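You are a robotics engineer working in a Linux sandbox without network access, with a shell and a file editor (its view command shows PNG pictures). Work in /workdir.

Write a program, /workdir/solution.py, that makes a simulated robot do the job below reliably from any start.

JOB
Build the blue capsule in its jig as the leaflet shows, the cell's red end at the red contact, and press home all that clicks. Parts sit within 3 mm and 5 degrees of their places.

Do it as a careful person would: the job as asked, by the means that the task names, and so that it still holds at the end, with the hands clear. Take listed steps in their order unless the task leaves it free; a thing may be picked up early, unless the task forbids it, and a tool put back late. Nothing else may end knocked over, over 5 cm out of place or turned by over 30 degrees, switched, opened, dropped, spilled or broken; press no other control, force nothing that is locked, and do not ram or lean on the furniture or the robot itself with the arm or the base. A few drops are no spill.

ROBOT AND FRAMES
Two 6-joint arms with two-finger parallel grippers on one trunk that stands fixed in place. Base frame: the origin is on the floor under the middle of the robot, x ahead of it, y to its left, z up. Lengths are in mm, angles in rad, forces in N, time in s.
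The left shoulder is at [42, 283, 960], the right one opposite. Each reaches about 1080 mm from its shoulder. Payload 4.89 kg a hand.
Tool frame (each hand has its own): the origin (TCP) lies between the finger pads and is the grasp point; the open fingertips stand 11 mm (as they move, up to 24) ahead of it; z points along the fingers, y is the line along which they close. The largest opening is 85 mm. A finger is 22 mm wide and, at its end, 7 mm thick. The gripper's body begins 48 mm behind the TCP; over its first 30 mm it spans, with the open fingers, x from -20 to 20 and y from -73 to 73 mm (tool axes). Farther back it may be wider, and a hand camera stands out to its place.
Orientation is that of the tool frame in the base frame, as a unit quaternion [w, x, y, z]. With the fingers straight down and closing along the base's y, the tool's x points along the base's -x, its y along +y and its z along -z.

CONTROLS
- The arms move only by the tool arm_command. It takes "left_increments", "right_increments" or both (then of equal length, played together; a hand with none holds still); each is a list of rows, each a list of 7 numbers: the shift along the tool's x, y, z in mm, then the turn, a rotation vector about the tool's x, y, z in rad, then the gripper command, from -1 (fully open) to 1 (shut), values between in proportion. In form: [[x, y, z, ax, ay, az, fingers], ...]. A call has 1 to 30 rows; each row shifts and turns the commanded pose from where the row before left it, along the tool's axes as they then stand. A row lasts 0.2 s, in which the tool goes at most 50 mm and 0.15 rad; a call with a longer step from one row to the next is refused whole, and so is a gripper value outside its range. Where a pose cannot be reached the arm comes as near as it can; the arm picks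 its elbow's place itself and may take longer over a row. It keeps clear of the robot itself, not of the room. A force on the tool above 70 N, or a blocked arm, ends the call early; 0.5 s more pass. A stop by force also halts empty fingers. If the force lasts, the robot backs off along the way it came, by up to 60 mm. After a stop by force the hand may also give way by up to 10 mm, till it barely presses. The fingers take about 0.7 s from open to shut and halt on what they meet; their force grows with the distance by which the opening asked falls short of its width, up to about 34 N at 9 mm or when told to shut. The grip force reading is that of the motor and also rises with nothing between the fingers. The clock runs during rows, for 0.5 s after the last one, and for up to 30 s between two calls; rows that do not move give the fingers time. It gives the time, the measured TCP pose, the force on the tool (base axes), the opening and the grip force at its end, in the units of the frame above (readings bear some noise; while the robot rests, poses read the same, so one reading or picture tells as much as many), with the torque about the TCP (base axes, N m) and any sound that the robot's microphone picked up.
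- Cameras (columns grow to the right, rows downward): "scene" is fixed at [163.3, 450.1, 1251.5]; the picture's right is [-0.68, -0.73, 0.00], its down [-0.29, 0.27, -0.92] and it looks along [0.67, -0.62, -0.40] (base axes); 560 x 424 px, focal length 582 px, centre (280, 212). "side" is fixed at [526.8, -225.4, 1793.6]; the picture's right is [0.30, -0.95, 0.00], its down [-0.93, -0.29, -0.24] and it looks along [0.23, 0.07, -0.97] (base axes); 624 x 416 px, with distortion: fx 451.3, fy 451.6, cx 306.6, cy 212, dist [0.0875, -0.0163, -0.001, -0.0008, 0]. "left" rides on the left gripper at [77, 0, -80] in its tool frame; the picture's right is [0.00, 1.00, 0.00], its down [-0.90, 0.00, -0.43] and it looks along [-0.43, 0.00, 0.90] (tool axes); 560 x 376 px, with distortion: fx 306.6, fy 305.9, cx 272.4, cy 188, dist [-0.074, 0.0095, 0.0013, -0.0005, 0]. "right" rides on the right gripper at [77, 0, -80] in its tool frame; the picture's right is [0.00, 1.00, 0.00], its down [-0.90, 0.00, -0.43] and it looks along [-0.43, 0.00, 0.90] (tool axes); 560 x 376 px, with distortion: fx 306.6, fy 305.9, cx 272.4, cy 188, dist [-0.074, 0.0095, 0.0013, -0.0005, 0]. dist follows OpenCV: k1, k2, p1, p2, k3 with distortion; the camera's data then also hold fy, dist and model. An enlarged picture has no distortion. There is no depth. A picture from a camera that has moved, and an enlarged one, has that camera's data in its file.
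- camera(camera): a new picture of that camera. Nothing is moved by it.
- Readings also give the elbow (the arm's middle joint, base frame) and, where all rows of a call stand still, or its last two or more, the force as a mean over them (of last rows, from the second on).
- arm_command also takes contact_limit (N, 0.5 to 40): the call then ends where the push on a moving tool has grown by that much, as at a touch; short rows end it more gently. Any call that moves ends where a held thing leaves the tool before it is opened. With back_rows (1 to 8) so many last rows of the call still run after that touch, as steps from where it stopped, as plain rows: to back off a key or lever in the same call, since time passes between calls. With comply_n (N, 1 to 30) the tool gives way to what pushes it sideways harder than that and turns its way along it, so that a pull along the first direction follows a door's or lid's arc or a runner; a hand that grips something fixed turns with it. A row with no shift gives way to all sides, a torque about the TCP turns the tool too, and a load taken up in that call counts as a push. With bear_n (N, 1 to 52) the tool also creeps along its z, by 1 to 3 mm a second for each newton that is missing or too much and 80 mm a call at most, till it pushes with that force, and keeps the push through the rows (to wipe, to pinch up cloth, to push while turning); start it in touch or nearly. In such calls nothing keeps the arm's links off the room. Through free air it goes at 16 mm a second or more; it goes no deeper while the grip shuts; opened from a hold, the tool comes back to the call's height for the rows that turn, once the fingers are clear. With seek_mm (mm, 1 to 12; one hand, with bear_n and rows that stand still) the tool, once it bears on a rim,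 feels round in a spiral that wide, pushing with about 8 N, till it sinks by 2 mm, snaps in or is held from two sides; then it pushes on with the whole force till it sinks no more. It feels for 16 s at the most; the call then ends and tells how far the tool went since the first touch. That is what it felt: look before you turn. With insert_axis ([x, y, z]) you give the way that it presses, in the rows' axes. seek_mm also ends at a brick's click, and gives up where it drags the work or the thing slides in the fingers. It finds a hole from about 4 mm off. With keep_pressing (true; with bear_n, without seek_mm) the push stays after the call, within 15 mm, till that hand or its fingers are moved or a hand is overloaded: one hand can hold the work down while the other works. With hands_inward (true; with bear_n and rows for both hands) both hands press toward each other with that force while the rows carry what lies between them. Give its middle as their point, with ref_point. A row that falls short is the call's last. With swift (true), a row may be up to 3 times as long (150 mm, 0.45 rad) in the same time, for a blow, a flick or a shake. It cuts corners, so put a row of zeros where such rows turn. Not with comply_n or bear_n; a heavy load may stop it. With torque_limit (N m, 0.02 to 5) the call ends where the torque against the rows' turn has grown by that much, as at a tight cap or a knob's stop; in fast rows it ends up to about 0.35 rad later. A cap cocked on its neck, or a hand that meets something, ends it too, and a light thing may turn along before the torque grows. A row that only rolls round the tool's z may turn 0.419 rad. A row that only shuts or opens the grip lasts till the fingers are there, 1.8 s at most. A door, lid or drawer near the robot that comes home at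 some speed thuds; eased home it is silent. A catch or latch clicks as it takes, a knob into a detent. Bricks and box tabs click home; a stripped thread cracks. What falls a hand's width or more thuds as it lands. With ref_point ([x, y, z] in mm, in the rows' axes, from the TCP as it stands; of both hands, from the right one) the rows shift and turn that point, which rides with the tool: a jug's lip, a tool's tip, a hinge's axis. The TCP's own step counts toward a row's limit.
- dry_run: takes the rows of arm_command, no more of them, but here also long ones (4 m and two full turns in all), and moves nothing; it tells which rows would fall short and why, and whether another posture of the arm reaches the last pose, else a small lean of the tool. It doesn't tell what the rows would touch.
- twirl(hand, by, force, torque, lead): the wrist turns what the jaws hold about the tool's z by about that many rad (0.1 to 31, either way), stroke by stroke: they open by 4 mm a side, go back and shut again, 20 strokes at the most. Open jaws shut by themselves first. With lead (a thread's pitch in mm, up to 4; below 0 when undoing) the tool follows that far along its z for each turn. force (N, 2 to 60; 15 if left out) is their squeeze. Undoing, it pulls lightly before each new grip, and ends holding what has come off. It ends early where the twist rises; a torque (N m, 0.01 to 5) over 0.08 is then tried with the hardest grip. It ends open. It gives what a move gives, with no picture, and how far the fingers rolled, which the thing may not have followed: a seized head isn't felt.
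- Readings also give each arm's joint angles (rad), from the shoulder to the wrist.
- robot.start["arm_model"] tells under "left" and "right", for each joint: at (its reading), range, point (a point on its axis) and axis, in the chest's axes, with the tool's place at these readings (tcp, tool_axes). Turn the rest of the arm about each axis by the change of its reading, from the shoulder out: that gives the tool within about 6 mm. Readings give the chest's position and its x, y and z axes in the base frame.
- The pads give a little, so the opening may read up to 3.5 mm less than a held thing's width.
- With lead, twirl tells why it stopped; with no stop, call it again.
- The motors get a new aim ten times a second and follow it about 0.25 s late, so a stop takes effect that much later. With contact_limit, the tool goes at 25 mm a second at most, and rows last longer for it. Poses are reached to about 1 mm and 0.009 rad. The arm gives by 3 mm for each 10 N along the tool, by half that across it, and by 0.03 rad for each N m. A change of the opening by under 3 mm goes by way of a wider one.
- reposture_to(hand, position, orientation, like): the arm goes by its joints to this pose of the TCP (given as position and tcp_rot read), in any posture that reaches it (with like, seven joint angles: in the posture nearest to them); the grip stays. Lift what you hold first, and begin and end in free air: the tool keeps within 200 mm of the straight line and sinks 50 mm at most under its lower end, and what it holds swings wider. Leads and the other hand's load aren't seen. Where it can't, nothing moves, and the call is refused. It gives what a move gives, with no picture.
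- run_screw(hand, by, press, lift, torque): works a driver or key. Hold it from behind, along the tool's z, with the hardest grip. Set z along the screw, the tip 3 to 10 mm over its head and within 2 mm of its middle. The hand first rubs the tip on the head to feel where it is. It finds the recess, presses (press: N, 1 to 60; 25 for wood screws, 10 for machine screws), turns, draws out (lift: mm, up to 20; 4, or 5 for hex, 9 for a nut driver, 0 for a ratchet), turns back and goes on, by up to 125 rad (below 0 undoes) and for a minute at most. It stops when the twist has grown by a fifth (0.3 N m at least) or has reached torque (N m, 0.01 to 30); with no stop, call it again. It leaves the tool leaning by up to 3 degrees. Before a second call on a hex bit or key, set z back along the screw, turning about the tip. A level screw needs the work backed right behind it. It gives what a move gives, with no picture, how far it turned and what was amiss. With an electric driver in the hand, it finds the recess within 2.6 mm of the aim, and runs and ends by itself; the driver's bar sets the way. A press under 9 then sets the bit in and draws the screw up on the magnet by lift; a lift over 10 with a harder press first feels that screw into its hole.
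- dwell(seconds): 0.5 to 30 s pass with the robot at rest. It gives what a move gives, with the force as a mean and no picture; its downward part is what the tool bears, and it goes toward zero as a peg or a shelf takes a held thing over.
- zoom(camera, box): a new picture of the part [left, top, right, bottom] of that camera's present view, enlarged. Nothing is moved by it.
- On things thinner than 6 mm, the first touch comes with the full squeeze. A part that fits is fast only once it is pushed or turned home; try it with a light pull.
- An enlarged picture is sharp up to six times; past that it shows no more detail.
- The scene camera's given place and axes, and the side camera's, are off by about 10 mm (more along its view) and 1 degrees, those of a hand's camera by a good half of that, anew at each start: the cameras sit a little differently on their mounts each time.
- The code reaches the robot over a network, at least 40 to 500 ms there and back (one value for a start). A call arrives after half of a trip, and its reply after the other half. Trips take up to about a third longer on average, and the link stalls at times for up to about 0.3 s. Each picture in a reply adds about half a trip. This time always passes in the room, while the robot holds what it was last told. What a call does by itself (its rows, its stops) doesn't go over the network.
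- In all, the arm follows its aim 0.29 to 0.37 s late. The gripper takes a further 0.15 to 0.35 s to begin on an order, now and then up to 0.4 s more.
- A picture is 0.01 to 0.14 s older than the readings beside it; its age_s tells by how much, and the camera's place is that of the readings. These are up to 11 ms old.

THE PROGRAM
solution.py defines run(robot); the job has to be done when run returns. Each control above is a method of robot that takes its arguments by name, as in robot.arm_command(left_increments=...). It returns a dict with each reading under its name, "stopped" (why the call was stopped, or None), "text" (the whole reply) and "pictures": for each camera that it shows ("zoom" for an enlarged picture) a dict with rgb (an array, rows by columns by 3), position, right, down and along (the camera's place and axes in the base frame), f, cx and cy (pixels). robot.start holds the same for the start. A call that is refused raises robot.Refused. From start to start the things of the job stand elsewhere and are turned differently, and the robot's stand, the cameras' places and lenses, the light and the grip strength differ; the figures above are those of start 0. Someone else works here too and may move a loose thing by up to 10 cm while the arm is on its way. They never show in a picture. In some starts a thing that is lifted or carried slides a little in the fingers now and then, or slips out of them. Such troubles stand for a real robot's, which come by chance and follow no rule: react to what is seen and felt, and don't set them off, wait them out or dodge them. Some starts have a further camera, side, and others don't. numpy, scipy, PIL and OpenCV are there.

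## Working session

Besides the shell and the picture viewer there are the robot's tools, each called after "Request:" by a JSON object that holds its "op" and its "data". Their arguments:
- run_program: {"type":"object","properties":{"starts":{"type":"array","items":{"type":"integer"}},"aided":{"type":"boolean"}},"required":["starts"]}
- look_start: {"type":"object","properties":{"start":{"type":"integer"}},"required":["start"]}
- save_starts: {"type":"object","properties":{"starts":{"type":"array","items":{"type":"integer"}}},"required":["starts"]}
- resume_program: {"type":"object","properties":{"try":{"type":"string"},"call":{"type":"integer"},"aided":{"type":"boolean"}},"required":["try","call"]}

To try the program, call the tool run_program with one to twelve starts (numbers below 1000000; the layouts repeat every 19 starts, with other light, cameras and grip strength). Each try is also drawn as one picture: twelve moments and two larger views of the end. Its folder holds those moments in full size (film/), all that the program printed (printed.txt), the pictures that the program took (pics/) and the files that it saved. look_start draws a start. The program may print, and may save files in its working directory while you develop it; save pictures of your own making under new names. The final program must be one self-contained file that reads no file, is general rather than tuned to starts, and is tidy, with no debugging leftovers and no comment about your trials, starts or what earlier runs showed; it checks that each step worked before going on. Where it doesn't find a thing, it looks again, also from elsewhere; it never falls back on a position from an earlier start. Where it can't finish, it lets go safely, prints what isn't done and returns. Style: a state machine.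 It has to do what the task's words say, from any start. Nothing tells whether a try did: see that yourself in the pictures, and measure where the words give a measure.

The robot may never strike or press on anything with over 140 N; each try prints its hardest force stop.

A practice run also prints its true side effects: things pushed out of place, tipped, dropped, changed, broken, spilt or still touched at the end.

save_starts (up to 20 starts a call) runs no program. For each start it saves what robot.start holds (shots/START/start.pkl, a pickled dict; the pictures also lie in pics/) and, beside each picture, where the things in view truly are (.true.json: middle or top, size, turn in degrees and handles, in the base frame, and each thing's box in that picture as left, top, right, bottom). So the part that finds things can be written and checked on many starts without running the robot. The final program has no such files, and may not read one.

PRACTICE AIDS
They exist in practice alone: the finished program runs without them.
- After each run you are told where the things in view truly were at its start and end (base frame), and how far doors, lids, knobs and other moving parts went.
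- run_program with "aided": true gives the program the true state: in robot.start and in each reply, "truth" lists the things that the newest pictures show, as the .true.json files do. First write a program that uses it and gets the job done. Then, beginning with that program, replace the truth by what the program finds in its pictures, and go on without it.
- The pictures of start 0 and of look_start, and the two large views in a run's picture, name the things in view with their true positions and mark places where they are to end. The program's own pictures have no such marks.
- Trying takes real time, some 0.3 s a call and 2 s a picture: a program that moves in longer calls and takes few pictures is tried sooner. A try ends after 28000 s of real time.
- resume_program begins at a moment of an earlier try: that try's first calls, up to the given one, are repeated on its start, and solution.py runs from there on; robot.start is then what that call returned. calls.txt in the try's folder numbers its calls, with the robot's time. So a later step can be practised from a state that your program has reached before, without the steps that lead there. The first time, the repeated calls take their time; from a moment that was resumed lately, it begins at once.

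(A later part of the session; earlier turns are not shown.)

```bash
cd /workdir && cat src/70_job.py
```

```text
# ----------------------------------------------------------------------------- the job

MOST_TROUBLES, MOST_SEARCHES, MOST_FERRIES = 10, 8, 8  # in one step
HOVER_HEIGHT = 20.0
ON_SIDE = spin(direction(around(4)) * np.pi / 2)
NUDGES = np.r_[np.zeros((1, 3)), 0.9 * direction(around(4)), 1.5 * direction(around(4) + np.pi / 4)]


class Job:
    """The state machine. Each state is a method that gives the state to go on with."""

    def __init__(self, robot):
        self.bench = Bench()
        self.hands = self.right, self.left = [Fitter(robot, name, self.bench) for name in ("right", "left")]
        self.right.other, self.left.other = self.left, self.right
        self.overviews = {}
        self.shell = None
        self.scans = self.all_troubles = 0
        self.done = [None] * len(STEPS)  # for each step, the part that it has put in its place
        self.part = self.plan = self.hand = None
        self.begin_step()

    def begin_step(self):
        self.troubles = self.searches = self.ferries = 0
        self.clicked = False
        self.misses = []  # places where the part was expected but not found

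    def look_round(self):
        """Finds the table's colour, the leaflet and, roughly, the lower shell in its jig."""
        bench = self.bench
        middle = np.r_[WORK_AREA.mean(0), bench.level] + 55
        for hand in self.hands:
            hand.park()
        for hand in self.hands[::-1]:
            hand.other.park()
            views = self.overviews[hand] = []
            for eye in np.array([[470, -330, 1200], [470, -130, 1200]]) * hand.mirror:
                camera = pose(eye, axes_from(Z, middle - eye) @ CAMERA_AIMS[0])
                hand.travel(camera @ inverse(CAMERA_MOUNT), FULL_OPENING)
                views.append(hand.look(middle, 620))
            hand.camera.table_colour = table_colour(views, bench.level)
            for view in views:
                view.gauge_exposure()
        self.place_leaflet()
        bench.screen(views, middle, np.inf)
        shells = [recognise(LOWER_SHELL, views, view.on_level(pixel, bench.level + 25), 30, -np.inf)
                  for view in views for pixel in blobs(view, "blue", 4000, 30000, bench.level)]
        for shell in shells:
            shell.grade = min(shell.grade, fitted(JIG, views, shell.at).grade + 0.25)
        if not shells or best_of(shells).grade < 0.35:
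            raise Trouble("the jig is not in sight")
        self.shell = best_of(shells)
        return self.calibrate

    def place_leaflet(self):
        points = np.concatenate([stereo_points(*views) for views in self.overviews.values()])
        self.bench.leaflet = leaflet_shape(points, self.bench.level)

    def calibrate(self):
        """Fits each camera's seat on its hand, and the shell's pose, to views from all round."""
        bench, shell = self.bench, self.shell
        for hand in self.hands:
            bench.things = [shell, Thing(JIG, shell.at)]
            hand.other.park()
            views, readings = [], []
            for roll, distance in ((0, 210), (1.2, 300), (2.4, 220), (2.4, 400), (0, 280), (-1.2, 220),
                                   (-2.4, 300), (-2.4, 200), (0, 380)):
                hand.go_and_see(shell.middle, [distance, distance + 90], lambda tools, sights: (
                    np.abs(hand.angles(tools)[3] - roll) + sameness(sights, views, shell.middle)))
                views.append(hand.look(shell.middle, 190))
                readings.append(hand.at)
            cameras = [hand.camera]
            at, _ = refine(SHELL_HULL, views, shell.at, (28, 22, 17, 13, 10, 7, 5, 3), cameras=cameras)
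            at = best_of(fitted(LOWER_SHELL, views, at @ half_turn, (3, 2, 1, 0.7), cameras=cameras)
                         for half_turn in spin(around(2)[:, None] * Z)).at
            at, support = refine(LOWER_SHELL.shape, views, at, (2, 1, 0.7, 0.5, 0.3, 0.3), cameras=cameras)
            if support < 0.55:
                hand.camera.error = pose()
                raise Trouble(f"the {hand.name} camera could not be calibrated")
            if hand is self.right:
                shell.at = pose(at[:3, 3], swing(at[:3, 2], Z) @ at[:3, :3])
                bench.level = at[2, 3] + JIG.shape.corners[:, 2].min()
            hand.camera.offset += shell.middle - apply(at, LOWER_SHELL.shape.middle)
            hand.match_readings(views, readings)
            log('  calibrated', support, hand.bias - hand.camera.offset, hand.camera.offset, hand.camera.error[:3, 3], np.mean([v.tool[:3,3]-a[:3,3] for v,a in zip(views,readings)],0))
        self.place_leaflet()
        return self.survey

    def panoramas(self, area, count):
        """Views from above of overlapping strips of an area; from other places each time."""
        views, half_width = [], min(225, np.ptp(area[:, 1]) / 2)
        for y in np.linspace(area[1, 1] - half_width, area[0, 1] + half_width, count):
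            strip = np.c_[area[:, 0], [y - half_width, y + half_width]]
            middle = np.r_[strip.mean(0), self.bench.level + 10]
            hand = self.nearest_hand(middle)
            hand.other.park()
            wanted = direction(2.4 * self.scans, 0.4 * (self.scans > 0))
            hand.go_and_see(middle, [470, 410], lambda tools, sights: (
                2 * angle_between(sights, wanted) - np.abs(tools[:, 0, 1])
                + 3 * sameness(sights, views, middle, 0.4)), CAMERA_AIMS[:1])
            views.append(Panorama(hand, strip, self.bench.level))
        self.scans += 1
        keep('pan', self, views)
        return views

    def nearest_hand(self, place):
        return min(self.hands, key=lambda hand: length(place - hand.base))

    def survey(self):
        """Finds the loose parts and the blocks all over the table."""
        bench = self.bench
        views = self.panoramas(WORK_AREA, 5)
        bench.things = bench.things[:2] + self.built
        self.take_stock(views)
        bench.extend_table()
        bench.unseen = 42.0
        return self.next_step

    def take_stock(self, views):
        """Adds to the known things those that are lacking and that the views show."""
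        kinds = BLOCKS[::-1] + sorted(PARTS, key=lambda kind: -kind.shape.radius)
        while kinds:
            kind = kinds.pop(0)
            wanted = (max(sum(step.kind is kind for step in STEPS), 1)
                      - sum(thing.kind is kind for thing in self.bench.things))
            if wanted > 0:
                barred = self.misses[-2:] if kind is self.step.kind and self.searches % 3 else []
                for thing in sightings(self.bench, views, kind, wanted, barred)[:wanted]:
                    self.bench.things.append(thing)
                    kinds += self.forget_mistaken(thing)
        log('  stock', '; '.join(f'{t.kind.name} {t.middle.round()} {t.grade:.2f}' for t in self.bench.things[2:] if t not in self.built))

    def forget_mistaken(self, thing):
        """Forgets the loose parts that were thought to lie where this thing is. Gives their kinds."""
        mistaken = [other for other in self.bench.things if other is not thing and other.kind in PARTS
                    and other not in self.built and thing.kind in PARTS and overlap(thing, other)]
        self.bench.things = [other for other in self.bench.things if other not in mistaken]
        return [other.kind for other in mistaken]

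    @property
    def built(self):
        return [part for part in self.done if part]

    @property
    def step(self):
        return STEPS[self.done.index(None)]

    @property
    def base(self):
        return next(thing for thing in [self.shell] + self.built if thing.kind is self.step.base)

    @property
    def seat(self):
        return self.base.at @ self.step.seat

    def seated(self, at, height=2.0):
        """Whether the part, at this pose, is in its seat or no higher than this above it."""
        kind = self.step.kind
        shift, _ = kind.offset(at, self.seat)
        tilt = angle_between(at[:3, 2], kind.nearest(self.seat, at)[:3, 2])
        return length(shift[:2]) < 2.2 and -2 < shift[2] < height and tilt < 0.05 + 0.02 * height

    def next_step(self):
        if all(self.done):
            return self.finish
        loose = [thing for thing in self.bench.things if thing.kind is self.step.kind and thing not in self.built]
        if not loose:
            return self.search
        self.part = min(loose, key=lambda thing: thing.middle @ self.base.at[:3, 0])
        return self.locate

    def search(self):
        """Looks for a missing part: round where it should have been, or else all over the table."""
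        self.searches += 1
        if self.searches > MOST_SEARCHES:
            return self.give_up
        if not self.misses or self.searches % 2 == 0:
            return self.survey
        middle = np.clip(self.misses[-1][:2], WORK_AREA[0] + 170, WORK_AREA[1] - 170)
        self.take_stock(self.panoramas(middle + [[-190], [190]], 2))
        return self.next_step

    def locate(self, doubt=14):
        """Looks closely at how the part lies."""
        bench, part = self.bench, self.part
        hand, place, radius = self.nearest_hand(part.middle), part.middle, part.kind.shape.radius + doubt
        hand.other.park()
        views = bench.screen(hand.inspect(place, radius), place, radius, but=[part])
        if (np.abs(apply(inverse(self.shell.at), place))[:2] < SHELL_HULL.corners.max(0)[:2] + doubt).all():
            for view in views:
                view.lights = SHADY
        seen = recognise(part.kind, views, place, doubt, bench.level, bench.terrain(but=[part]))
        log('  located', part.kind.name, pstr(seen.at), seen.grade, 'moved', seen.middle - part.middle)
        shots('loc', views, [(part.kind.shape, seen.at)]); keep('loc', self, views)
        if seen.grade < (0.35 if self.seated(seen.at) else 0.58 - 0.025 * self.searches):
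            bench.things.remove(part)
            self.misses.append(place)
            return self.search
        part.at, part.grade = seen.at, seen.grade
        self.forget_mistaken(part)
        if self.seated(part.at):
            return self.press_home if self.step.press_points and not self.clicked else self.tick_off
        return self.choose_grasp

    def choose_grasp(self):
        """Plans to fit the part at once, or first to put it down where and how it is easier to take."""
        part, kind = self.part, self.part.kind
        if self.ferries > MOST_FERRIES:
            return self.give_up
        plan = functools.partial(plan_carry, self.hands, self.bench.terrain(but=[part]))
        starts, seats = part.at @ kind.symmetries, shifted(self.seat, -Z) @ kind.symmetries

        def ferry(starts, ways_up, grasps, drops=(0,)):
            plans = (plan(starts, shifted(goals, drop * Z), grasps)
                     for goals in self.resting_places(ways_up) for drop in drops)
            return next((each for each in plans if each.hand), NO_PLAN)

        self.plan = plan(starts, seats, kind.grasps)._replace(goal=None)
        at_best = plan(next(self.resting_places(kind.rest), starts), seats, kind.grasps)
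        if self.plan.cost >= at_best.cost + 2 + 3 * self.ferries:
            upright = ferry(starts, kind.rest, kind.grasps)
            self.plan = upright if upright.cost < self.plan.cost + 1 else self.plan
        if not self.plan.hand and kind.tilt(part.at) > 1:
            self.plan = ferry(starts, ON_SIDE @ kind.rest, kind.grasps + kind.odd_grasps, (0, 5, 10, 15))
        if not self.plan.hand:
            self.plan = ferry(starts[:1], pose(axes=part.at[:3, :3]), list(kind.rough_grasps(part.at)))
        if not self.plan.hand:
            return self.draw_near
        log('  plan', self.plan.cost, 'best', at_best.cost, self.plan.hand.name, 'w', self.plan.width, 'tilt', np.degrees(angle_between(self.plan.pick[:3,2],-Z)), 'tip', apply(inverse(part.at)@self.plan.pick, Z*tip_length(self.plan.width)), '' if self.plan.goal is None else 'FERRY '+pstr(self.plan.goal))
        return self.pick

    def resting_places(self, ways_up):
        """Where the part may be put down; elsewhere once that has been done a few times."""
        first = self.ferries // 3 % 3
        return itertools.islice(resting_places(self.bench, self.hands, self.part, ways_up), first, first + 3)

    def draw_near(self):
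        """Slides a part that can't be gripped where it lies."""
        hand = self.nearest_hand(self.part.middle)
        hand.other.park()
        self.ferries += 1
        hand.rake(self.part)
        return self.look_again

    def pick(self):
        """Goes over the part, makes sure that it is still there, and takes it."""
        part, plan = self.part, self.plan
        hand = self.hand = plan.hand
        hand.other.park()
        hand.travel(shifted(plan.pick, hand.clear_of(part, plan.pick)), plan.width + PICK_PLAY)
        radius = part.kind.shape.radius
        view, = self.bench.screen([hand.look(part.middle, 2 * radius + 25, SHADY)], part.middle, radius, [part])
        support = anchor(view, part.kind.shape, part.at)
        log('  hover support', support)
        if support < 0.35:
            raise Trouble(f"the {part.kind.name} is no longer where it was")
        hand.take(part, plan)
        log('  took', hand.opening, plan.width)
        if plan.goal is not None:
            return self.set_down
        return self.begin_fitting

    def begin_fitting(self):
        return self.find_legs if self.part.kind is BEEPER else self.carry

    def set_down(self):
        hand, goal = self.hand, self.plan.goal
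        hand.other.park()
        hand.travel(hand.tool_for(shifted(goal, 12 * Z)))
        self.ferries += 1
        if hand.lower(goal, 3, 1.5) > 6:
            raise Trouble(f"something is in the way under the {self.part.kind.name}")
        hand.release(PICK_PLAY)
        return self.locate if self.part.kind is self.step.kind else self.next_step

    def put_aside(self):
        """Puts down a part that can't be fitted as it is held."""
        hand, kind = self.hand, self.part.kind
        for ways_up in (kind.rest, ON_SIDE @ kind.rest, pose(axes=hand.load_at[:3, :3])):
            for goals in self.resting_places(ways_up):
                goal = hand.handiest(goals)
                if goal is not None:
                    self.plan = self.plan._replace(goal=goal)
                    return self.set_down
        raise Trouble(f"there is no place to put down the {kind.name}")

    def find_legs(self):
        """The beeper's legs hide under it, so it is turned round before the other camera."""
        hand, shape = self.hand, BEEPER.shape
        place = np.array([720, -60, self.bench.level + 150]) * hand.mirror
        rolls = np.clip(hand.angles(hand.aim)[3], -1, 1) + np.array([-0.8, 0, 0.8])
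        spins, brightness = spin(around(120)[:, None] * Z / 2), []
        for roll in rolls:
            hand.travel(hand.compose(place, *np.array([-0.2, 0.9, roll])))
            middle = apply(hand.load_at, shape.middle)
            if not brightness or not hand.other.faces(middle):
                hand.other.go_and_see(middle, [230, 300, 380], lambda tools, sights: (
                    3 * np.abs(angle_between(sights, hand.load_at[:3, 2]) - 2.2)))
            views = [each.look(middle, 45) for each in (hand, hand.other)]
            hand.gauge_load(views)
            anchor(views[1], shape, hand.load_at)
            roots = views[1].pixels(apply(hand.load_at @ spins, LEG_ROOTS))
            brightness.append(views[1].tones(views[1].colours(roots))[..., 0].mean(1))
            log('    legs', ndimage.gaussian_filter1d(brightness[-1], 4, mode="wrap").argmax()*1.5, brightness[-1][::6].round(1)); keep('legs', self, views)
        brightness = ndimage.gaussian_filter1d(np.mean(brightness, 0), 4, mode="wrap")
        log('    legs', brightness.argmax()*1.5, np.ptp(brightness)); shots('legs', views, [(BEEPER.shape, hand.load_at @ spins[brightness.argmax()])])
        if np.ptp(brightness) < 0.3:
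            raise Trouble("the beeper's legs are not in sight")
        hand.load.at = hand.load.at @ spins[brightness.argmax()]
        return self.carry

    def hover(self):
        """The tool pose that holds the part a little above its seat, turned the handiest way."""
        hand, kind = self.hand, self.part.kind
        goal = hand.handiest(np.r_[[kind.nearest(self.seat, hand.load_at)], self.seat @ kind.symmetries])
        return None if goal is None else hand.tool_for(shifted(goal, (self.step.depth + HOVER_HEIGHT) * Z))

    def carry(self):
        """Brings the part over its seat, and the other hand's camera beside it."""
        hand, shape, hover = self.hand, self.part.kind.shape, self.hover()
        if hover is None:
            return self.put_aside
        hand.other.park()
        hand.travel(hover)
        distance, askew = max(210, 2.4 * shape.radius), 0.7 if shape.radius > 30 else 0.15
        hand.other.go_and_see(
            apply(hand.load_at, shape.middle) - 8 * Z, [distance, distance + 70, distance + 160],
            lambda tools, sights: (2 * np.abs(angle_between(sights, Z) - 1.1)
                                   + 3 * (np.abs(sights @ hand.at[:3, 1]) - askew) ** 2))
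        return self.align

    def align(self):
        """Measures with both cameras how the part is held against its base, and sets it right."""
        hand, base, shape = self.hand, self.base, self.part.kind.shape
        for _ in range(3):
            middle = apply(hand.load_at, shape.middle)
            views = [each.look(middle - 10 * Z, 1.6 * shape.radius + 55, SHADY) for each in (hand, hand.other)]
            keep('hand', self, views)
            for view in self.bench.screen(views, middle, 60, but=[base]):
                view.screens = np.r_[view.screens, apply(hand.load_at, shape.triangles)]
            if base.kind is BOARD:
                self.gauge_board(views)
            for view in views:
                c0=view.centre.copy()
                s=anchor(view, base.kind.shape, base.at)
                log('    anchor', s, (view.centre-c0)/view.focal*length(view.eye-middle))
            hand.gauge_load(self.bench.screen(views, middle, shape.radius))
            shots('hand', views, [(shape, hand.load_at), (base.kind.shape, base.at)])
            hover = self.hover()
            if hover is None:
                return self.put_aside
            change = inverse(hand.aim) @ hover
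            shift, twist = length(change[:3, 3]), length(rotvec(change[:3, :3]))
            if twist > 0.2:
                return self.carry
            hand.move(hover, step=10)
            if shift < 3 and twist < 0.06:
                return self.plug if base.kind is BOARD else self.insert
        raise Trouble(f"the {self.part.kind.name} does not lie still in the fingers")

    def gauge_board(self, views):
        """The board has some play on its pegs. If it has left them, its step is to be done again."""
        board = self.base
        at, support = refine(BOARD.shape, views, board.at, (1.5, 1, 0.7, 0.4), (0.5, 0.5, 0.1, 0.002, 0.002, 0.02))
        log('    board', support, BOARD.offset(at, board.at))
        if support < 0.45:
            self.done[self.done.index(board)] = None
            raise Trouble("the logger board is not seen on its pegs")
        board.at = at

    def descend(self, shift):
        """Lowers the part to this far from its seat. Gives its pose in the seat."""
        hand = self.hand
        goal = self.part.kind.nearest(self.seat, hand.load_at)
        hand.clicked = False
        if not hand.approach(hand.tool_for(goal)[:3, 3] + shift, 4):
            raise Trouble(f"the {self.part.kind.name} met something over its seat")
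        return goal

    def insert(self):
        """Feels the part into its guides with a light touch, a little to one side if it misses them."""
        hand, step = self.hand, self.step
        for nudge in NUDGES:
            goal = self.descend(nudge + (step.depth + 1.5) * Z)
            if hand.creep(goal[2, 3] + step.depth - 1.8, step.touch):
                return self.push_home
            hand.move(hand.tool_for(shifted(goal, (step.depth + 7) * Z)), step=2)
        raise Trouble(f"the {step.kind.name} does not enter its guides")

    def plug(self):
        """Works a module's legs into their socket without drawing back, which would lift the board."""
        hand, step = self.hand, self.step
        goal = self.descend((step.depth + 2.7) * Z)
        hand.lower(goal, step.touch, 0.8)
        for _ in range(3):
            if not hand.clicked and hand.load_at[2, 3] > goal[2, 3] + step.depth - 1.8:
                hand.seek(12, 3)
        if hand.load_at[2, 3] > goal[2, 3] + step.depth - 1.5:
            raise Trouble(f"the {step.kind.name} does not enter its socket")
        return self.push_home

    def push_home(self):
        """Pushes the part down, harder by degrees, till it sits and has clicked if it should."""
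        hand, step = self.hand, self.step
        goal = step.kind.nearest(self.seat, hand.load_at)
        height = hand.load_at[2, 3] - goal[2, 3]
        for force in (step.touch, 0.6 * step.force, step.force):
            if height > 0.9 or step.press_points and not hand.clicked:
                height = hand.lower(goal, force, 1 + height / 25)
        if height > (2.5 if step.press_points else 1.5):
            raise Trouble(f"the {step.kind.name} sticks {height:.0f} mm above its seat")
        self.clicked = hand.clicked
        hand.release()
        return self.tick_off if self.clicked else self.press_home if step.press_points else self.check

    def press_home(self):
        part = self.part
        for along in self.step.press_points:
            point = part.middle + along * self.shell.at[:3, 0]
            point[2] = self.bench.terrain().heights(point, 4)
            self.hand.press(point, self.step.force + 6)
        self.clicked = True
        return self.check

    def check(self):
        """Sees from both cameras whether the part sits in its seat."""
        part, radius = self.part, self.part.kind.shape.radius
        views = [hand.look(part.middle, 1.6 * radius + 45, SHADY) for hand in self.hands if hand.faces(part.middle)]
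        seen = fitted(part.kind, self.bench.screen(views, part.middle, radius, but=[part]), part.at, (3, 2, 1.2, 0.7, 0.4))
        log('  seated?', seen.grade, part.kind.offset(seen.at, self.seat), self.seated(seen.at))
        shots('seat', views, [(part.kind.shape, seen.at)]); keep('seat', self, views)
        if seen.grade < 0.3 or not self.seated(seen.at):
            raise Trouble(f"the {part.kind.name} is not seen in its seat")
        part.at = seen.at
        return self.tick_off

    def tick_off(self):
        self.part.at, self.part.grade = self.seat, 1.0
        self.done[self.done.index(None)] = self.part
        self.begin_step()
        return self.next_step

    def recover(self):
        """Gets the hands clear after a trouble, and takes up the step from what is then the case."""
        for hand in self.hands:
            hand.back_off()
            if hand.load and not hand.holds():
                part, hand.load.at, hand.load = hand.load, hand.load_at, None
                part.at = shifted(part.at, (self.bench.terrain().heights(part.middle, 0) + 8 - part.middle[2]) * Z)
                self.bench.things.append(part)
                return self.look_again
            if hand.load:
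                due = hand.load.kind is self.step.kind and self.plan.goal is None
                return self.begin_fitting if due and self.troubles % 3 else self.put_aside
        return self.next_step

    def look_again(self):
        """Looks for a part that has fallen or slid, round where it should have come to rest."""
        return self.locate(doubt=35)

    def give_up(self):
        print("Not done:", ", ".join(step.kind.name for step, part in zip(STEPS, self.done) if not part))
        return self.finish

    def finish(self):
        for hand in self.hands:
            hand.park()

    def after_trouble(self, state, trouble):
        print(f"{state.__name__}: {trouble}")
        log('TROUBLE', trouble)
        self.troubles += 1
        self.all_troubles += 1
        if self.troubles > MOST_TROUBLES or self.all_troubles > 4 * MOST_TROUBLES:
            return None if state in (self.give_up, self.finish) else self.give_up
        return self.look_round if state in (self.look_round, self.calibrate) else self.recover
```

```bash
cd /workdir && cat src/45_bench.py src/50_hand.py src/40_arm.py src/68_steps.py
```

```text
# ------------------------------------------------------------------------------- bench

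USUAL_LEVEL = 750.0  # a workbench's usual height, for the first look only


class Terrain:
    """The height of whatever stands on the table, for each square mm."""

    CORNER, SIZE = np.array([450, -950]), np.array([900, 1600])

    def __init__(self, level, clouds):
        heights = np.full(self.SIZE.prod(), level, np.float32)
        for cloud in clouds:
            np.maximum.at(heights, self.cells(cloud), cloud[:, 2].astype(np.float32))
        self.maps = {0: heights.reshape(self.SIZE)}

    def cells(self, points):
        rows, columns = (np.clip(points[..., i] - (self.CORNER[i] - 0.5), 0, self.SIZE[i] - 1).astype(np.int32)
                         for i in (0, 1))
        return rows * self.SIZE[1] + columns

    def heights(self, points, margin):
        """The greatest height within margin mm of each point."""
        if margin not in self.maps:
            form = cv2.MORPH_ELLIPSE if margin < 25 else cv2.MORPH_RECT
            self.maps[margin] = cv2.dilate(self.maps[0], cv2.getStructuringElement(form, (2 * margin + 1,) * 2))
        return self.maps[margin].take(self.cells(points))

    def headroom(self, points, margin):
        return (points[..., 2] - self.heights(points, margin)).min(-1)


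class Bench:
    """What is known of the table: its level, the leaflet, and the things on it."""

    def __init__(self):
        self.level = USUAL_LEVEL
        self.unseen = 65.0  # how tall the things may be that are not known
        self.table = np.zeros((0, 2))  # an outline round all that has been seen to stand on it
        self.leaflet = None
        self.things = []
        self.drawn = None, None

    def extend_table(self):
        corners = [apply(thing.at, thing.kind.shape.corners)[:, :2] for thing in self.things if thing.grade > 0.6]
        self.table = cv2.convexHull(np.concatenate([self.table] + corners, dtype=np.float32))[:, 0]

    def bears(self, points):
        """Which of these points are known to lie over the table."""
        return np.array([cv2.pointPolygonTest(self.table, (x, y), False) > 0 for x, y, _ in points], bool)

    def solids(self, but=()):
        solids = [(thing.kind.shape, thing.at) for thing in self.things if thing not in but]
        return solids + [(self.leaflet, pose())] * (self.leaflet is not None)

    def terrain(self, but=()):
        solids = self.solids(but)
        key = [self.level] + [(id(shape), at.tobytes()) for shape, at in solids]
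        if key != self.drawn[0]:
            self.drawn = key, Terrain(key[0], [apply(at, shape.cloud) for shape, at in solids])
        return self.drawn[1]

    def screen(self, views, place, radius, but=()):
        """Tells the views which known things may hide what lies round a place."""
        for view in views:
            line = np.linspace(place, view.eye, 60)
            view.screens = np.concatenate([view.hands] + [
                apply(at, shape.triangles) - Z for shape, at in self.solids(but)
                if length(line - apply(at, shape.middle)).min() < radius + shape.radius])
        return views
# ------------------------------------------------------------------------------- hands

FLYING_HEIGHT, ARMS_APART = 20.0, 115.0


def camera_aims(*angles):
    """Turns of a camera that put its target so many rad right of and below the picture's middle."""
    return turn(np.array([[down, -right, 0] for right, down in angles]))


CAMERA_AIMS = camera_aims((0, -0.15), (0, -0.38), (0, 0.1), (-0.45, -0.2), (0.45, -0.2))


class Hand(Arm):
    """An arm that finds its way over the bench, past the other arm and with its load."""

    def __init__(self, robot, name, bench):
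        super().__init__(robot, name)
        self.bench, self.other = bench, None
        self.home = pose([480, -470, 1050] * self.mirror, FINGERS_DOWN)
        self.load = None  # the thing in the fingers, with its pose in the tool frame
        self.load_width = 0.0

    def bulk(self, at):
        """Centres of balls that cover the hand as well as the arm."""
        hand = np.array([[0, 0, -10], [0, 40, -65], [0, -40, -65], [60, 0, -100]])
        return np.concatenate([apply(at, hand), self.balls(at)], -2)

    def gap(self, at):
        """How near the balls of the two arms come, centre to centre, allowing for the stouter upper arms."""
        gaps = length(self.bulk(at)[..., None, :] - self.other.bulk(self.other.at))
        gaps[..., -4:, :] -= 40
        gaps[..., -4:] -= 40
        return gaps.min((-2, -1))

    def headroom(self, at, openings):
        """How far all of the arm and its load stay above the things near them."""
        points = [hand_points(opening) for opening in openings]
        if self.load:
            points.append(apply(self.load.at, self.load.kind.shape.points[:200]))
        terrain, points = self.bench.terrain(), apply(at, np.concatenate(points))
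        return np.min([terrain.headroom(points, 15), terrain.headroom(self.balls(at), 50) - 45,
                       points[..., 2].min(-1) - self.bench.level - self.bench.unseen], 0)

    def route(self, goal, opening):
        """Rows that lead to the goal over all that is in between; None if there is no way."""
        halfway = self.path(self.aim, goal, split=2)
        halfway = halfway[len(halfway) // 2 - 1]
        detours = [shifted(at, shift * self.mirror) for at in (halfway, self.aim)
                   for shift in ((-120, 0, 0), (-240, 0, 30), (-100, -150, 60))]
        least_gap, step = min(ARMS_APART, self.gap(self.aim)) - 8, 25 if self.load else 40
        for stops in [[self.aim, goal]] + [[self.aim, detour, goal] for detour in detours]:
            way = np.concatenate([stops[:1]] + [self.path(*leg, step, 4) for leg in itertools.pairwise(stops)])
            lack = np.maximum(FLYING_HEIGHT - self.headroom(way, {self.opening, opening}), 0)
            away = np.abs(np.arange(0, len(way), 4)[:, None] - np.arange(len(way)))
            lift = (lack - 5 * np.maximum(away - 3, 0)).max(1)
            rows = shifted(way[::4], lift[:, None] * Z)
            if lift.max() < 200 and ((self.spare_reach(rows) > 0) & (self.gap(rows) > least_gap))[1:].all():
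                rise = self.path(self.aim, rows[0], 20) if lift[0] > 2 else []
                return [*rise, *rows[1:], *(self.path(rows[-1], goal, 20) if lift[-1] else [])]
        return None

    def travel(self, goal, opening=None, insist=True):
        """Flies to the goal; if need be, the other arm makes way first."""
        rows = self.route(goal, self.opening if opening is None else opening)
        if rows is not None:
            return self.fly(rows, opening)
        if not insist:
            raise Trouble(f"the {self.name} arm finds no clear way")
        self.other.park(insist=False)
        self.travel(goal, opening, insist=False)

    def park(self, insist=True):
        if length(self.aim[:3, 3] - self.home[:3, 3]) > 20:
            roll = np.clip(self.angles(self.aim)[3], -2, 2)
            self.travel(self.compose(self.home[:3, 3], *roll * Z), insist=insist)

    def vantages(self, point, distances, wish, aims=CAMERA_AIMS):
        """Poses from which the camera has a clear sight of a point, with their costs, best first.

        wish gives a cost for each pose and the direction from the point to its camera.
        """
        azimuth, slant, distance = grid(around(16), [0.02, 0.3, 0.55, 0.8, 1.05, 1.2, 1.3], distances)
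        sights = direction(azimuth, slant)
        lines = point + sights[:, None] * np.arange(35, 200, 5)[:, None]
        room = self.bench.terrain().headroom(lines, 4)
        clear = room >= min(0, room.max() - 12)
        sight, roll, aim = grid(np.flatnonzero(clear), around(16), np.arange(len(aims)))
        sights, distance = sights[sight], distance[sight]
        axes = axes_from(Y + 0.01 * X, -sights) @ turn(roll[:, None] * Z) @ aims[aim]
        tools = pose(point + sights * distance[:, None], axes) @ inverse(self.camera.mount)
        travel = (length(np.transpose(self.angles(tools)[1:]) - self.angles(self.aim)[1:])
                  + length(tools[:, :3, 3] - self.aim[:3, 3]) / 300)
        costs = (wish(tools, sights) + 2 * np.abs(np.log(distance / distances[0])) + 0.15 * travel
                 + 0.3 * angle_between(tools[:, :3, 2], -Z) ** 2 + 0.3 * angle_between(aims[aim, 2], Z))
        order = np.flatnonzero(self.spare_reach(tools) > 8)
        order = order[np.argsort(costs[order])]
        for batch in np.array_split(order, len(order) // 200 + 1):
            free = ((self.gap(tools[batch]) > ARMS_APART + 10)
                    & (self.headroom(tools[batch], [FULL_OPENING]) > FLYING_HEIGHT))
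            yield from zip(costs[batch[free]], tools[batch[free]])

    def go_and_see(self, point, distances, wish, aims=CAMERA_AIMS):
        for _, tool in itertools.islice(self.vantages(point, distances, wish, aims), 0, 200, 8):
            rows = self.route(tool, FULL_OPENING)
            if rows:
                return self.fly(rows, FULL_OPENING)
        raise Trouble(f"the {self.name} camera can't get a sight of {np.round(point)}")

    def picture(self, box):
        picture = self.robot.zoom(camera=self.name, box=[float(side) for side in box])["pictures"]["zoom"]
        hands = [apply(hand.at, gripper_triangles(hand.opening)) for hand in (self, self.other)]
        return View(self.camera, picture, np.concatenate(hands))

    def faces(self, point):
        return angle_between(apply(inverse(self.at @ self.camera.mount), point), Z) < 0.6

    def look(self, point, span, lights=PLAIN):
        """A picture of what lies round a point, span mm high."""
        view = self.picture(self.camera.box(self.at, point, span))
        view.lights = lights
        return view
# -------------------------------------------------------------------------------- arms

UPPER_ARM, FOREARM, WRIST_OFFSET, WRIST_LINK, TOOL_LENGTH = 425.0, 392.0, 134.0, 100.0, 242.0
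ROLL_LIMIT = 2.98
STIFFNESS = 3.0  # N for each mm that the tool is held back
FINGERS_DOWN = axes_from(Y, -Z)


class Trouble(Exception):
    """A step did not work as it should; the job may try it again."""


class Arm:
    """One arm with its gripper and camera: kinematics and plain moves."""

    def __init__(self, robot, name):
        self.robot, self.name = robot, name
        start = robot.start
        self.base = np.add(start["chest position"], start["arm_model"][name]["point"][0])
        self.mirror = np.array([1, 1 if name == "right" else -1, 1.0])
        self.camera = Camera(start["pictures"].get(name) or robot.camera(camera=name)["pictures"][name])
        self.bias = np.zeros(3)  # what the readings of the tool's place lack
        self.clicked = False
        self.note(start)
        self.aim = self.at.copy()
        self.asked_opening = FULL_OPENING

    def note(self, reply):
        w, x, y, z = reply[self.name + "_tcp_rot"]
        self.at = pose(reply[self.name + "_position"] + self.bias, Rotation.from_quat([x, y, z, w]).as_matrix())
        self.opening = reply[self.name + "_width"]
        self.force = np.array(reply[self.name + "_wrist_force"])
        self.clicked |= bool(re.search("heard:.*(snap|click)", reply.get("text", "")))
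        self.reply = reply

    def match_readings(self, views, readings):
        """Makes the readings agree with the places of these views, but for what turns with the tool."""
        slopes = np.concatenate([np.c_[at[:3, :3], np.eye(3)] for at in readings])
        gaps = np.concatenate([view.eye - (at @ self.camera.mount)[:3, 3] for view, at in zip(views, readings)])
        shift = np.linalg.solve(slopes.T @ slopes + np.diag([0.01] * 3 + [0] * 3), slopes.T @ gaps)[3:]
        self.bias = self.bias + shift
        self.at, self.aim = shifted(self.at, shift), shifted(self.aim, shift)

    def own_side(self, at):
        """Poses seen from the first joint, mirrored so that both arms look alike."""
        return ((at[..., :3, 3] - self.base) * self.mirror,
                at[..., :3, :3] * np.outer(self.mirror, self.mirror))

    def angles(self, at):
        """The arm's swivel and the wrist's pitch, bend and roll for these tool poses."""
        place, axes = self.own_side(at)
        centre = place - TOOL_LENGTH * axes[..., 2]
        swivel = azimuth_of(centre) - np.arcsin(
            WRIST_OFFSET / np.maximum(length(centre[..., :2]), WRIST_OFFSET))
        axes = turn(-swivel[..., None] * Z) @ axes
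        pitch = np.arctan2(-axes[..., 0, 2], -axes[..., 2, 2])
        bend = np.arcsin(np.clip(axes[..., 1, 2], -1, 1))
        roll = np.arctan2(axes[..., 1, 0], axes[..., 1, 1])
        return swivel, pitch, bend, roll

    def compose(self, position, pitch, bend, roll):
        """The tool poses at these places with these wrist angles."""
        place = (position - self.base) * self.mirror
        swivel = azimuth_of(place) - np.arcsin(np.clip(
            (WRIST_OFFSET + TOOL_LENGTH * np.sin(bend)) / length(place[..., :2]), -1, 1))
        axes = (turn(swivel[..., None] * Z) @ turn(pitch[..., None] * Y)
                @ turn(bend[..., None] * X) @ FINGERS_DOWN @ turn(roll[..., None] * Z))
        return pose(position, axes * np.outer(self.mirror, self.mirror))

    def wrist_joints(self, at):
        """Centres and axes of the three wrist joints."""
        swivel, pitch, _, _ = self.angles(at)
        across = direction(swivel + np.pi / 2) * self.mirror
        ahead = direction(swivel, np.pi / 2 + pitch) * self.mirror
        along = at[..., :3, 2]
        third = at[..., :3, 3] - TOOL_LENGTH * along
        second = third - WRIST_LINK * ahead
        return (second - 127 * across, across), (second, ahead), (third, along)

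    def spare_reach(self, at):
        """How far the arm could still stretch or fold at these poses; below 0 where it can't be."""
        _, pitch, bend, roll = self.angles(at)
        stretch = length(self.wrist_joints(at)[0][0] - self.base)
        easy = (np.abs(roll) < ROLL_LIMIT) & (np.abs(bend) < 1.15) & (pitch > -1.7) & (pitch < 1.2)
        folded = np.interp(stretch, [200, 300, 390, 430], [-100, 0, 8, 400])
        return np.where(easy, np.minimum(UPPER_ARM + FOREARM - 4 - stretch, folded), -1000)

    def balls(self, at):
        """Centres of balls of 45 mm radius that cover the wrist, the forearm and, the last four, the upper arm."""
        joints = self.wrist_joints(at)
        centres = [centre + step * axis for centre, axis in joints for step in (-25, 15, 55)]
        wrist, across = joints[0]
        span = wrist - self.base
        stretch = length(span)[..., None]
        part = (UPPER_ARM ** 2 - FOREARM ** 2 + stretch ** 2) / (2 * stretch)
        rise = np.sqrt(np.maximum(UPPER_ARM ** 2 - part ** 2, 0)) * self.mirror[1]
        elbow = self.base + unit(span) * part + unit(np.cross(span, across)) * rise
        centres += [wrist + (elbow - wrist) * share for share in np.linspace(0.15, 1, 6)]
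        centres += [at[..., :3, 3] - back * at[..., :3, 2] for back in (150, 125)]
        centres += [elbow + (self.base - elbow) * share + 150 * across for share in (0, 0.2, 0.4, 0.6)]
        return np.stack(centres, -2)

    def path(self, start, goal, step=40.0, split=1):
        """Poses along a straight line, split of them to a row, with the wrist turning evenly."""
        first, last = np.array(self.angles(start)[1:]), np.array(self.angles(goal)[1:])
        shift = goal[:3, 3] - start[:3, 3]
        for count in itertools.count(max(1, int(np.ceil(length(shift) / step)))):
            share = np.linspace(0, 1, count * split + 1)[:, None]
            poses = self.compose(start[:3, 3] + share * shift, *(first + share * (last - first)).T)
            turns = rotvec(poses[:-1, :3, :3].transpose(0, 2, 1) @ poses[1:, :3, :3])
            if length(turns).max() * split < 0.145 or count > 200:
                return poses[1:]

    def follow(self, poses, opening=None, **options):
        """Goes through the poses, a row each. Tells whether the way was cut short."""
        if opening is not None:
            self.asked_opening = float(np.clip(opening, 0, FULL_OPENING))
        fingers = 1 - 2 * self.asked_opening / FULL_OPENING
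        for first in range(0, len(poses), 30):
            rows, began = [], self.aim
            for goal in poses[first:first + 30]:
                step = inverse(self.aim) @ goal
                rows.append([*map(float, step[:3, 3]), *map(float, rotvec(step[:3, :3])), fingers])
                self.aim = goal
            self.note(self.robot.arm_command(**{self.name + "_increments": rows}, **options))
            if self.reply["stopped"]:
                way = unit(self.aim[:3, 3] - began[:3, 3])
                on_line = shifted(began, way * (way @ (self.at[:3, 3] - began[:3, 3])))
                straight = length(on_line[:3, 3] - self.at[:3, 3]) < 3 and "contact_limit" in options
                self.aim = on_line if straight else self.at.copy()
                return True
        return False

    def settle(self, gain=0.25):
        """In free air the tool stands where it was told to, but for a little scatter."""
        error = self.at[:3, 3] - self.aim[:3, 3]
        twist = rotvec(self.at[:3, :3] @ self.aim[:3, :3].T)
        self.aim = pose(self.aim[:3, 3] + np.where(np.abs(error) > 2.2, 0.9, gain) * error,
                        turn((0.9 if length(twist) > 0.02 else 0.3) * twist) @ self.aim[:3, :3])

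    def fly(self, poses, opening=None):
        """Goes through these poses in free air, and eases into the last."""
        poses = [self.aim, *poses]
        last = inverse(poses[-2]) @ poses[-1]
        if length(last[:3, 3]) > 8 or length(rotvec(last[:3, :3])) > 0.03:
            poses.insert(-1, poses[-2] @ pose(0.8 * last[:3, 3], turn(0.8 * rotvec(last[:3, :3]))))
        if self.follow(poses[1:] + poses[-1:], opening):
            raise Trouble(f"the {self.name} arm was stopped: {self.reply['stopped']}")
        if "out of reach" in self.reply["text"] and length(self.at[:3, 3] - self.aim[:3, 3]) > 3:
            self.aim = self.at.copy()
            raise Trouble(f"the {self.name} arm fell short of its goal")
        self.settle()

    def move(self, goal, opening=None, step=40.0):
        self.fly(self.path(self.aim, goal, step), opening)

    def feel(self, shift, limit, step=2.0):
        """Goes straight on till something pushes back this hard. Tells whether it did."""
        count = int(np.clip(np.ceil(length(shift) / step), 1, 30))
        poses = [shifted(self.aim, shift * share) for share in np.arange(1, count + 1) / count]
        return self.follow(poses, contact_limit=limit)

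    def approach(self, position, limit):
        """Feels its way to a place in legs, each of which makes up for the miss of the one before.

        Tells whether it got there.
        """
        for share, gain in ((0.45, 0.75), (0.6, 0.45), (1, 0)):
            if self.feel(share * (position - self.aim[:3, 3]), limit, step=3):
                return length(position - self.at[:3, 3]) < 2.5
            if gain:
                self.settle(gain)
        return True

    def set_fingers(self, opening):
        self.follow([self.aim], opening)

# --------------------------------------------------------------------- the leaflet's steps

# A part's seat is given in its base's frame. It first meets its guides depth mm above the seat.
# It is eased into them with the touch, and pushed home with the force at most, both in N.
# One that clicks has points to press on, along its base.
Step = collections.namedtuple("Step", "kind base seat depth touch force press_points", defaults=[()])
STEPS = [
    Step(CELL, LOWER_SHELL, shifted(CELL.rest, [-56.45, 0, 15]), 18.0, 8, 24, [0]),
    Step(SENSOR, LOWER_SHELL, pose([SENSOR_X, 0, FLOOR_Z]), 10.9, 7, 12),
    Step(CARTRIDGE, LOWER_SHELL, pose([CARTRIDGE_X, 0, FLOOR_Z]), 10.9, 7, 12),
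    *(Step(BUFFER, LOWER_SHELL, pose([x, 0, FLOOR_Z]), 44.1, 10, 15) for x in (-POST_X, POST_X)),
    Step(BOARD, LOWER_SHELL, pose([-23, 0, PILLAR_Z]), 5.5, 4, 7),
    Step(BEEPER, BOARD, pose([*BEEPER_SOCKET, SOCKET_Z - 5.8]), 5.8, 6, 18, [0]),
    Step(RADIO, BOARD, pose([*RADIO_SOCKET, SOCKET_Z - 5.9]), 5.9, 6, 18, [0]),
    Step(UPPER_SHELL, LOWER_SHELL, pose([0, 0, RIM_Z]), 5.4, 8, 30, [-55, 55]),
    *(Step(PIN, UPPER_SHELL, pose([x, 0, 26 - 13.2]), 13.2, 6, 25, [0]) for x in (-POST_X, POST_X)),
    Step(BUNG, UPPER_SHELL, pose([0, 0, 26 - 5.57]), 5.57, 14, 25, [0]),
]
```

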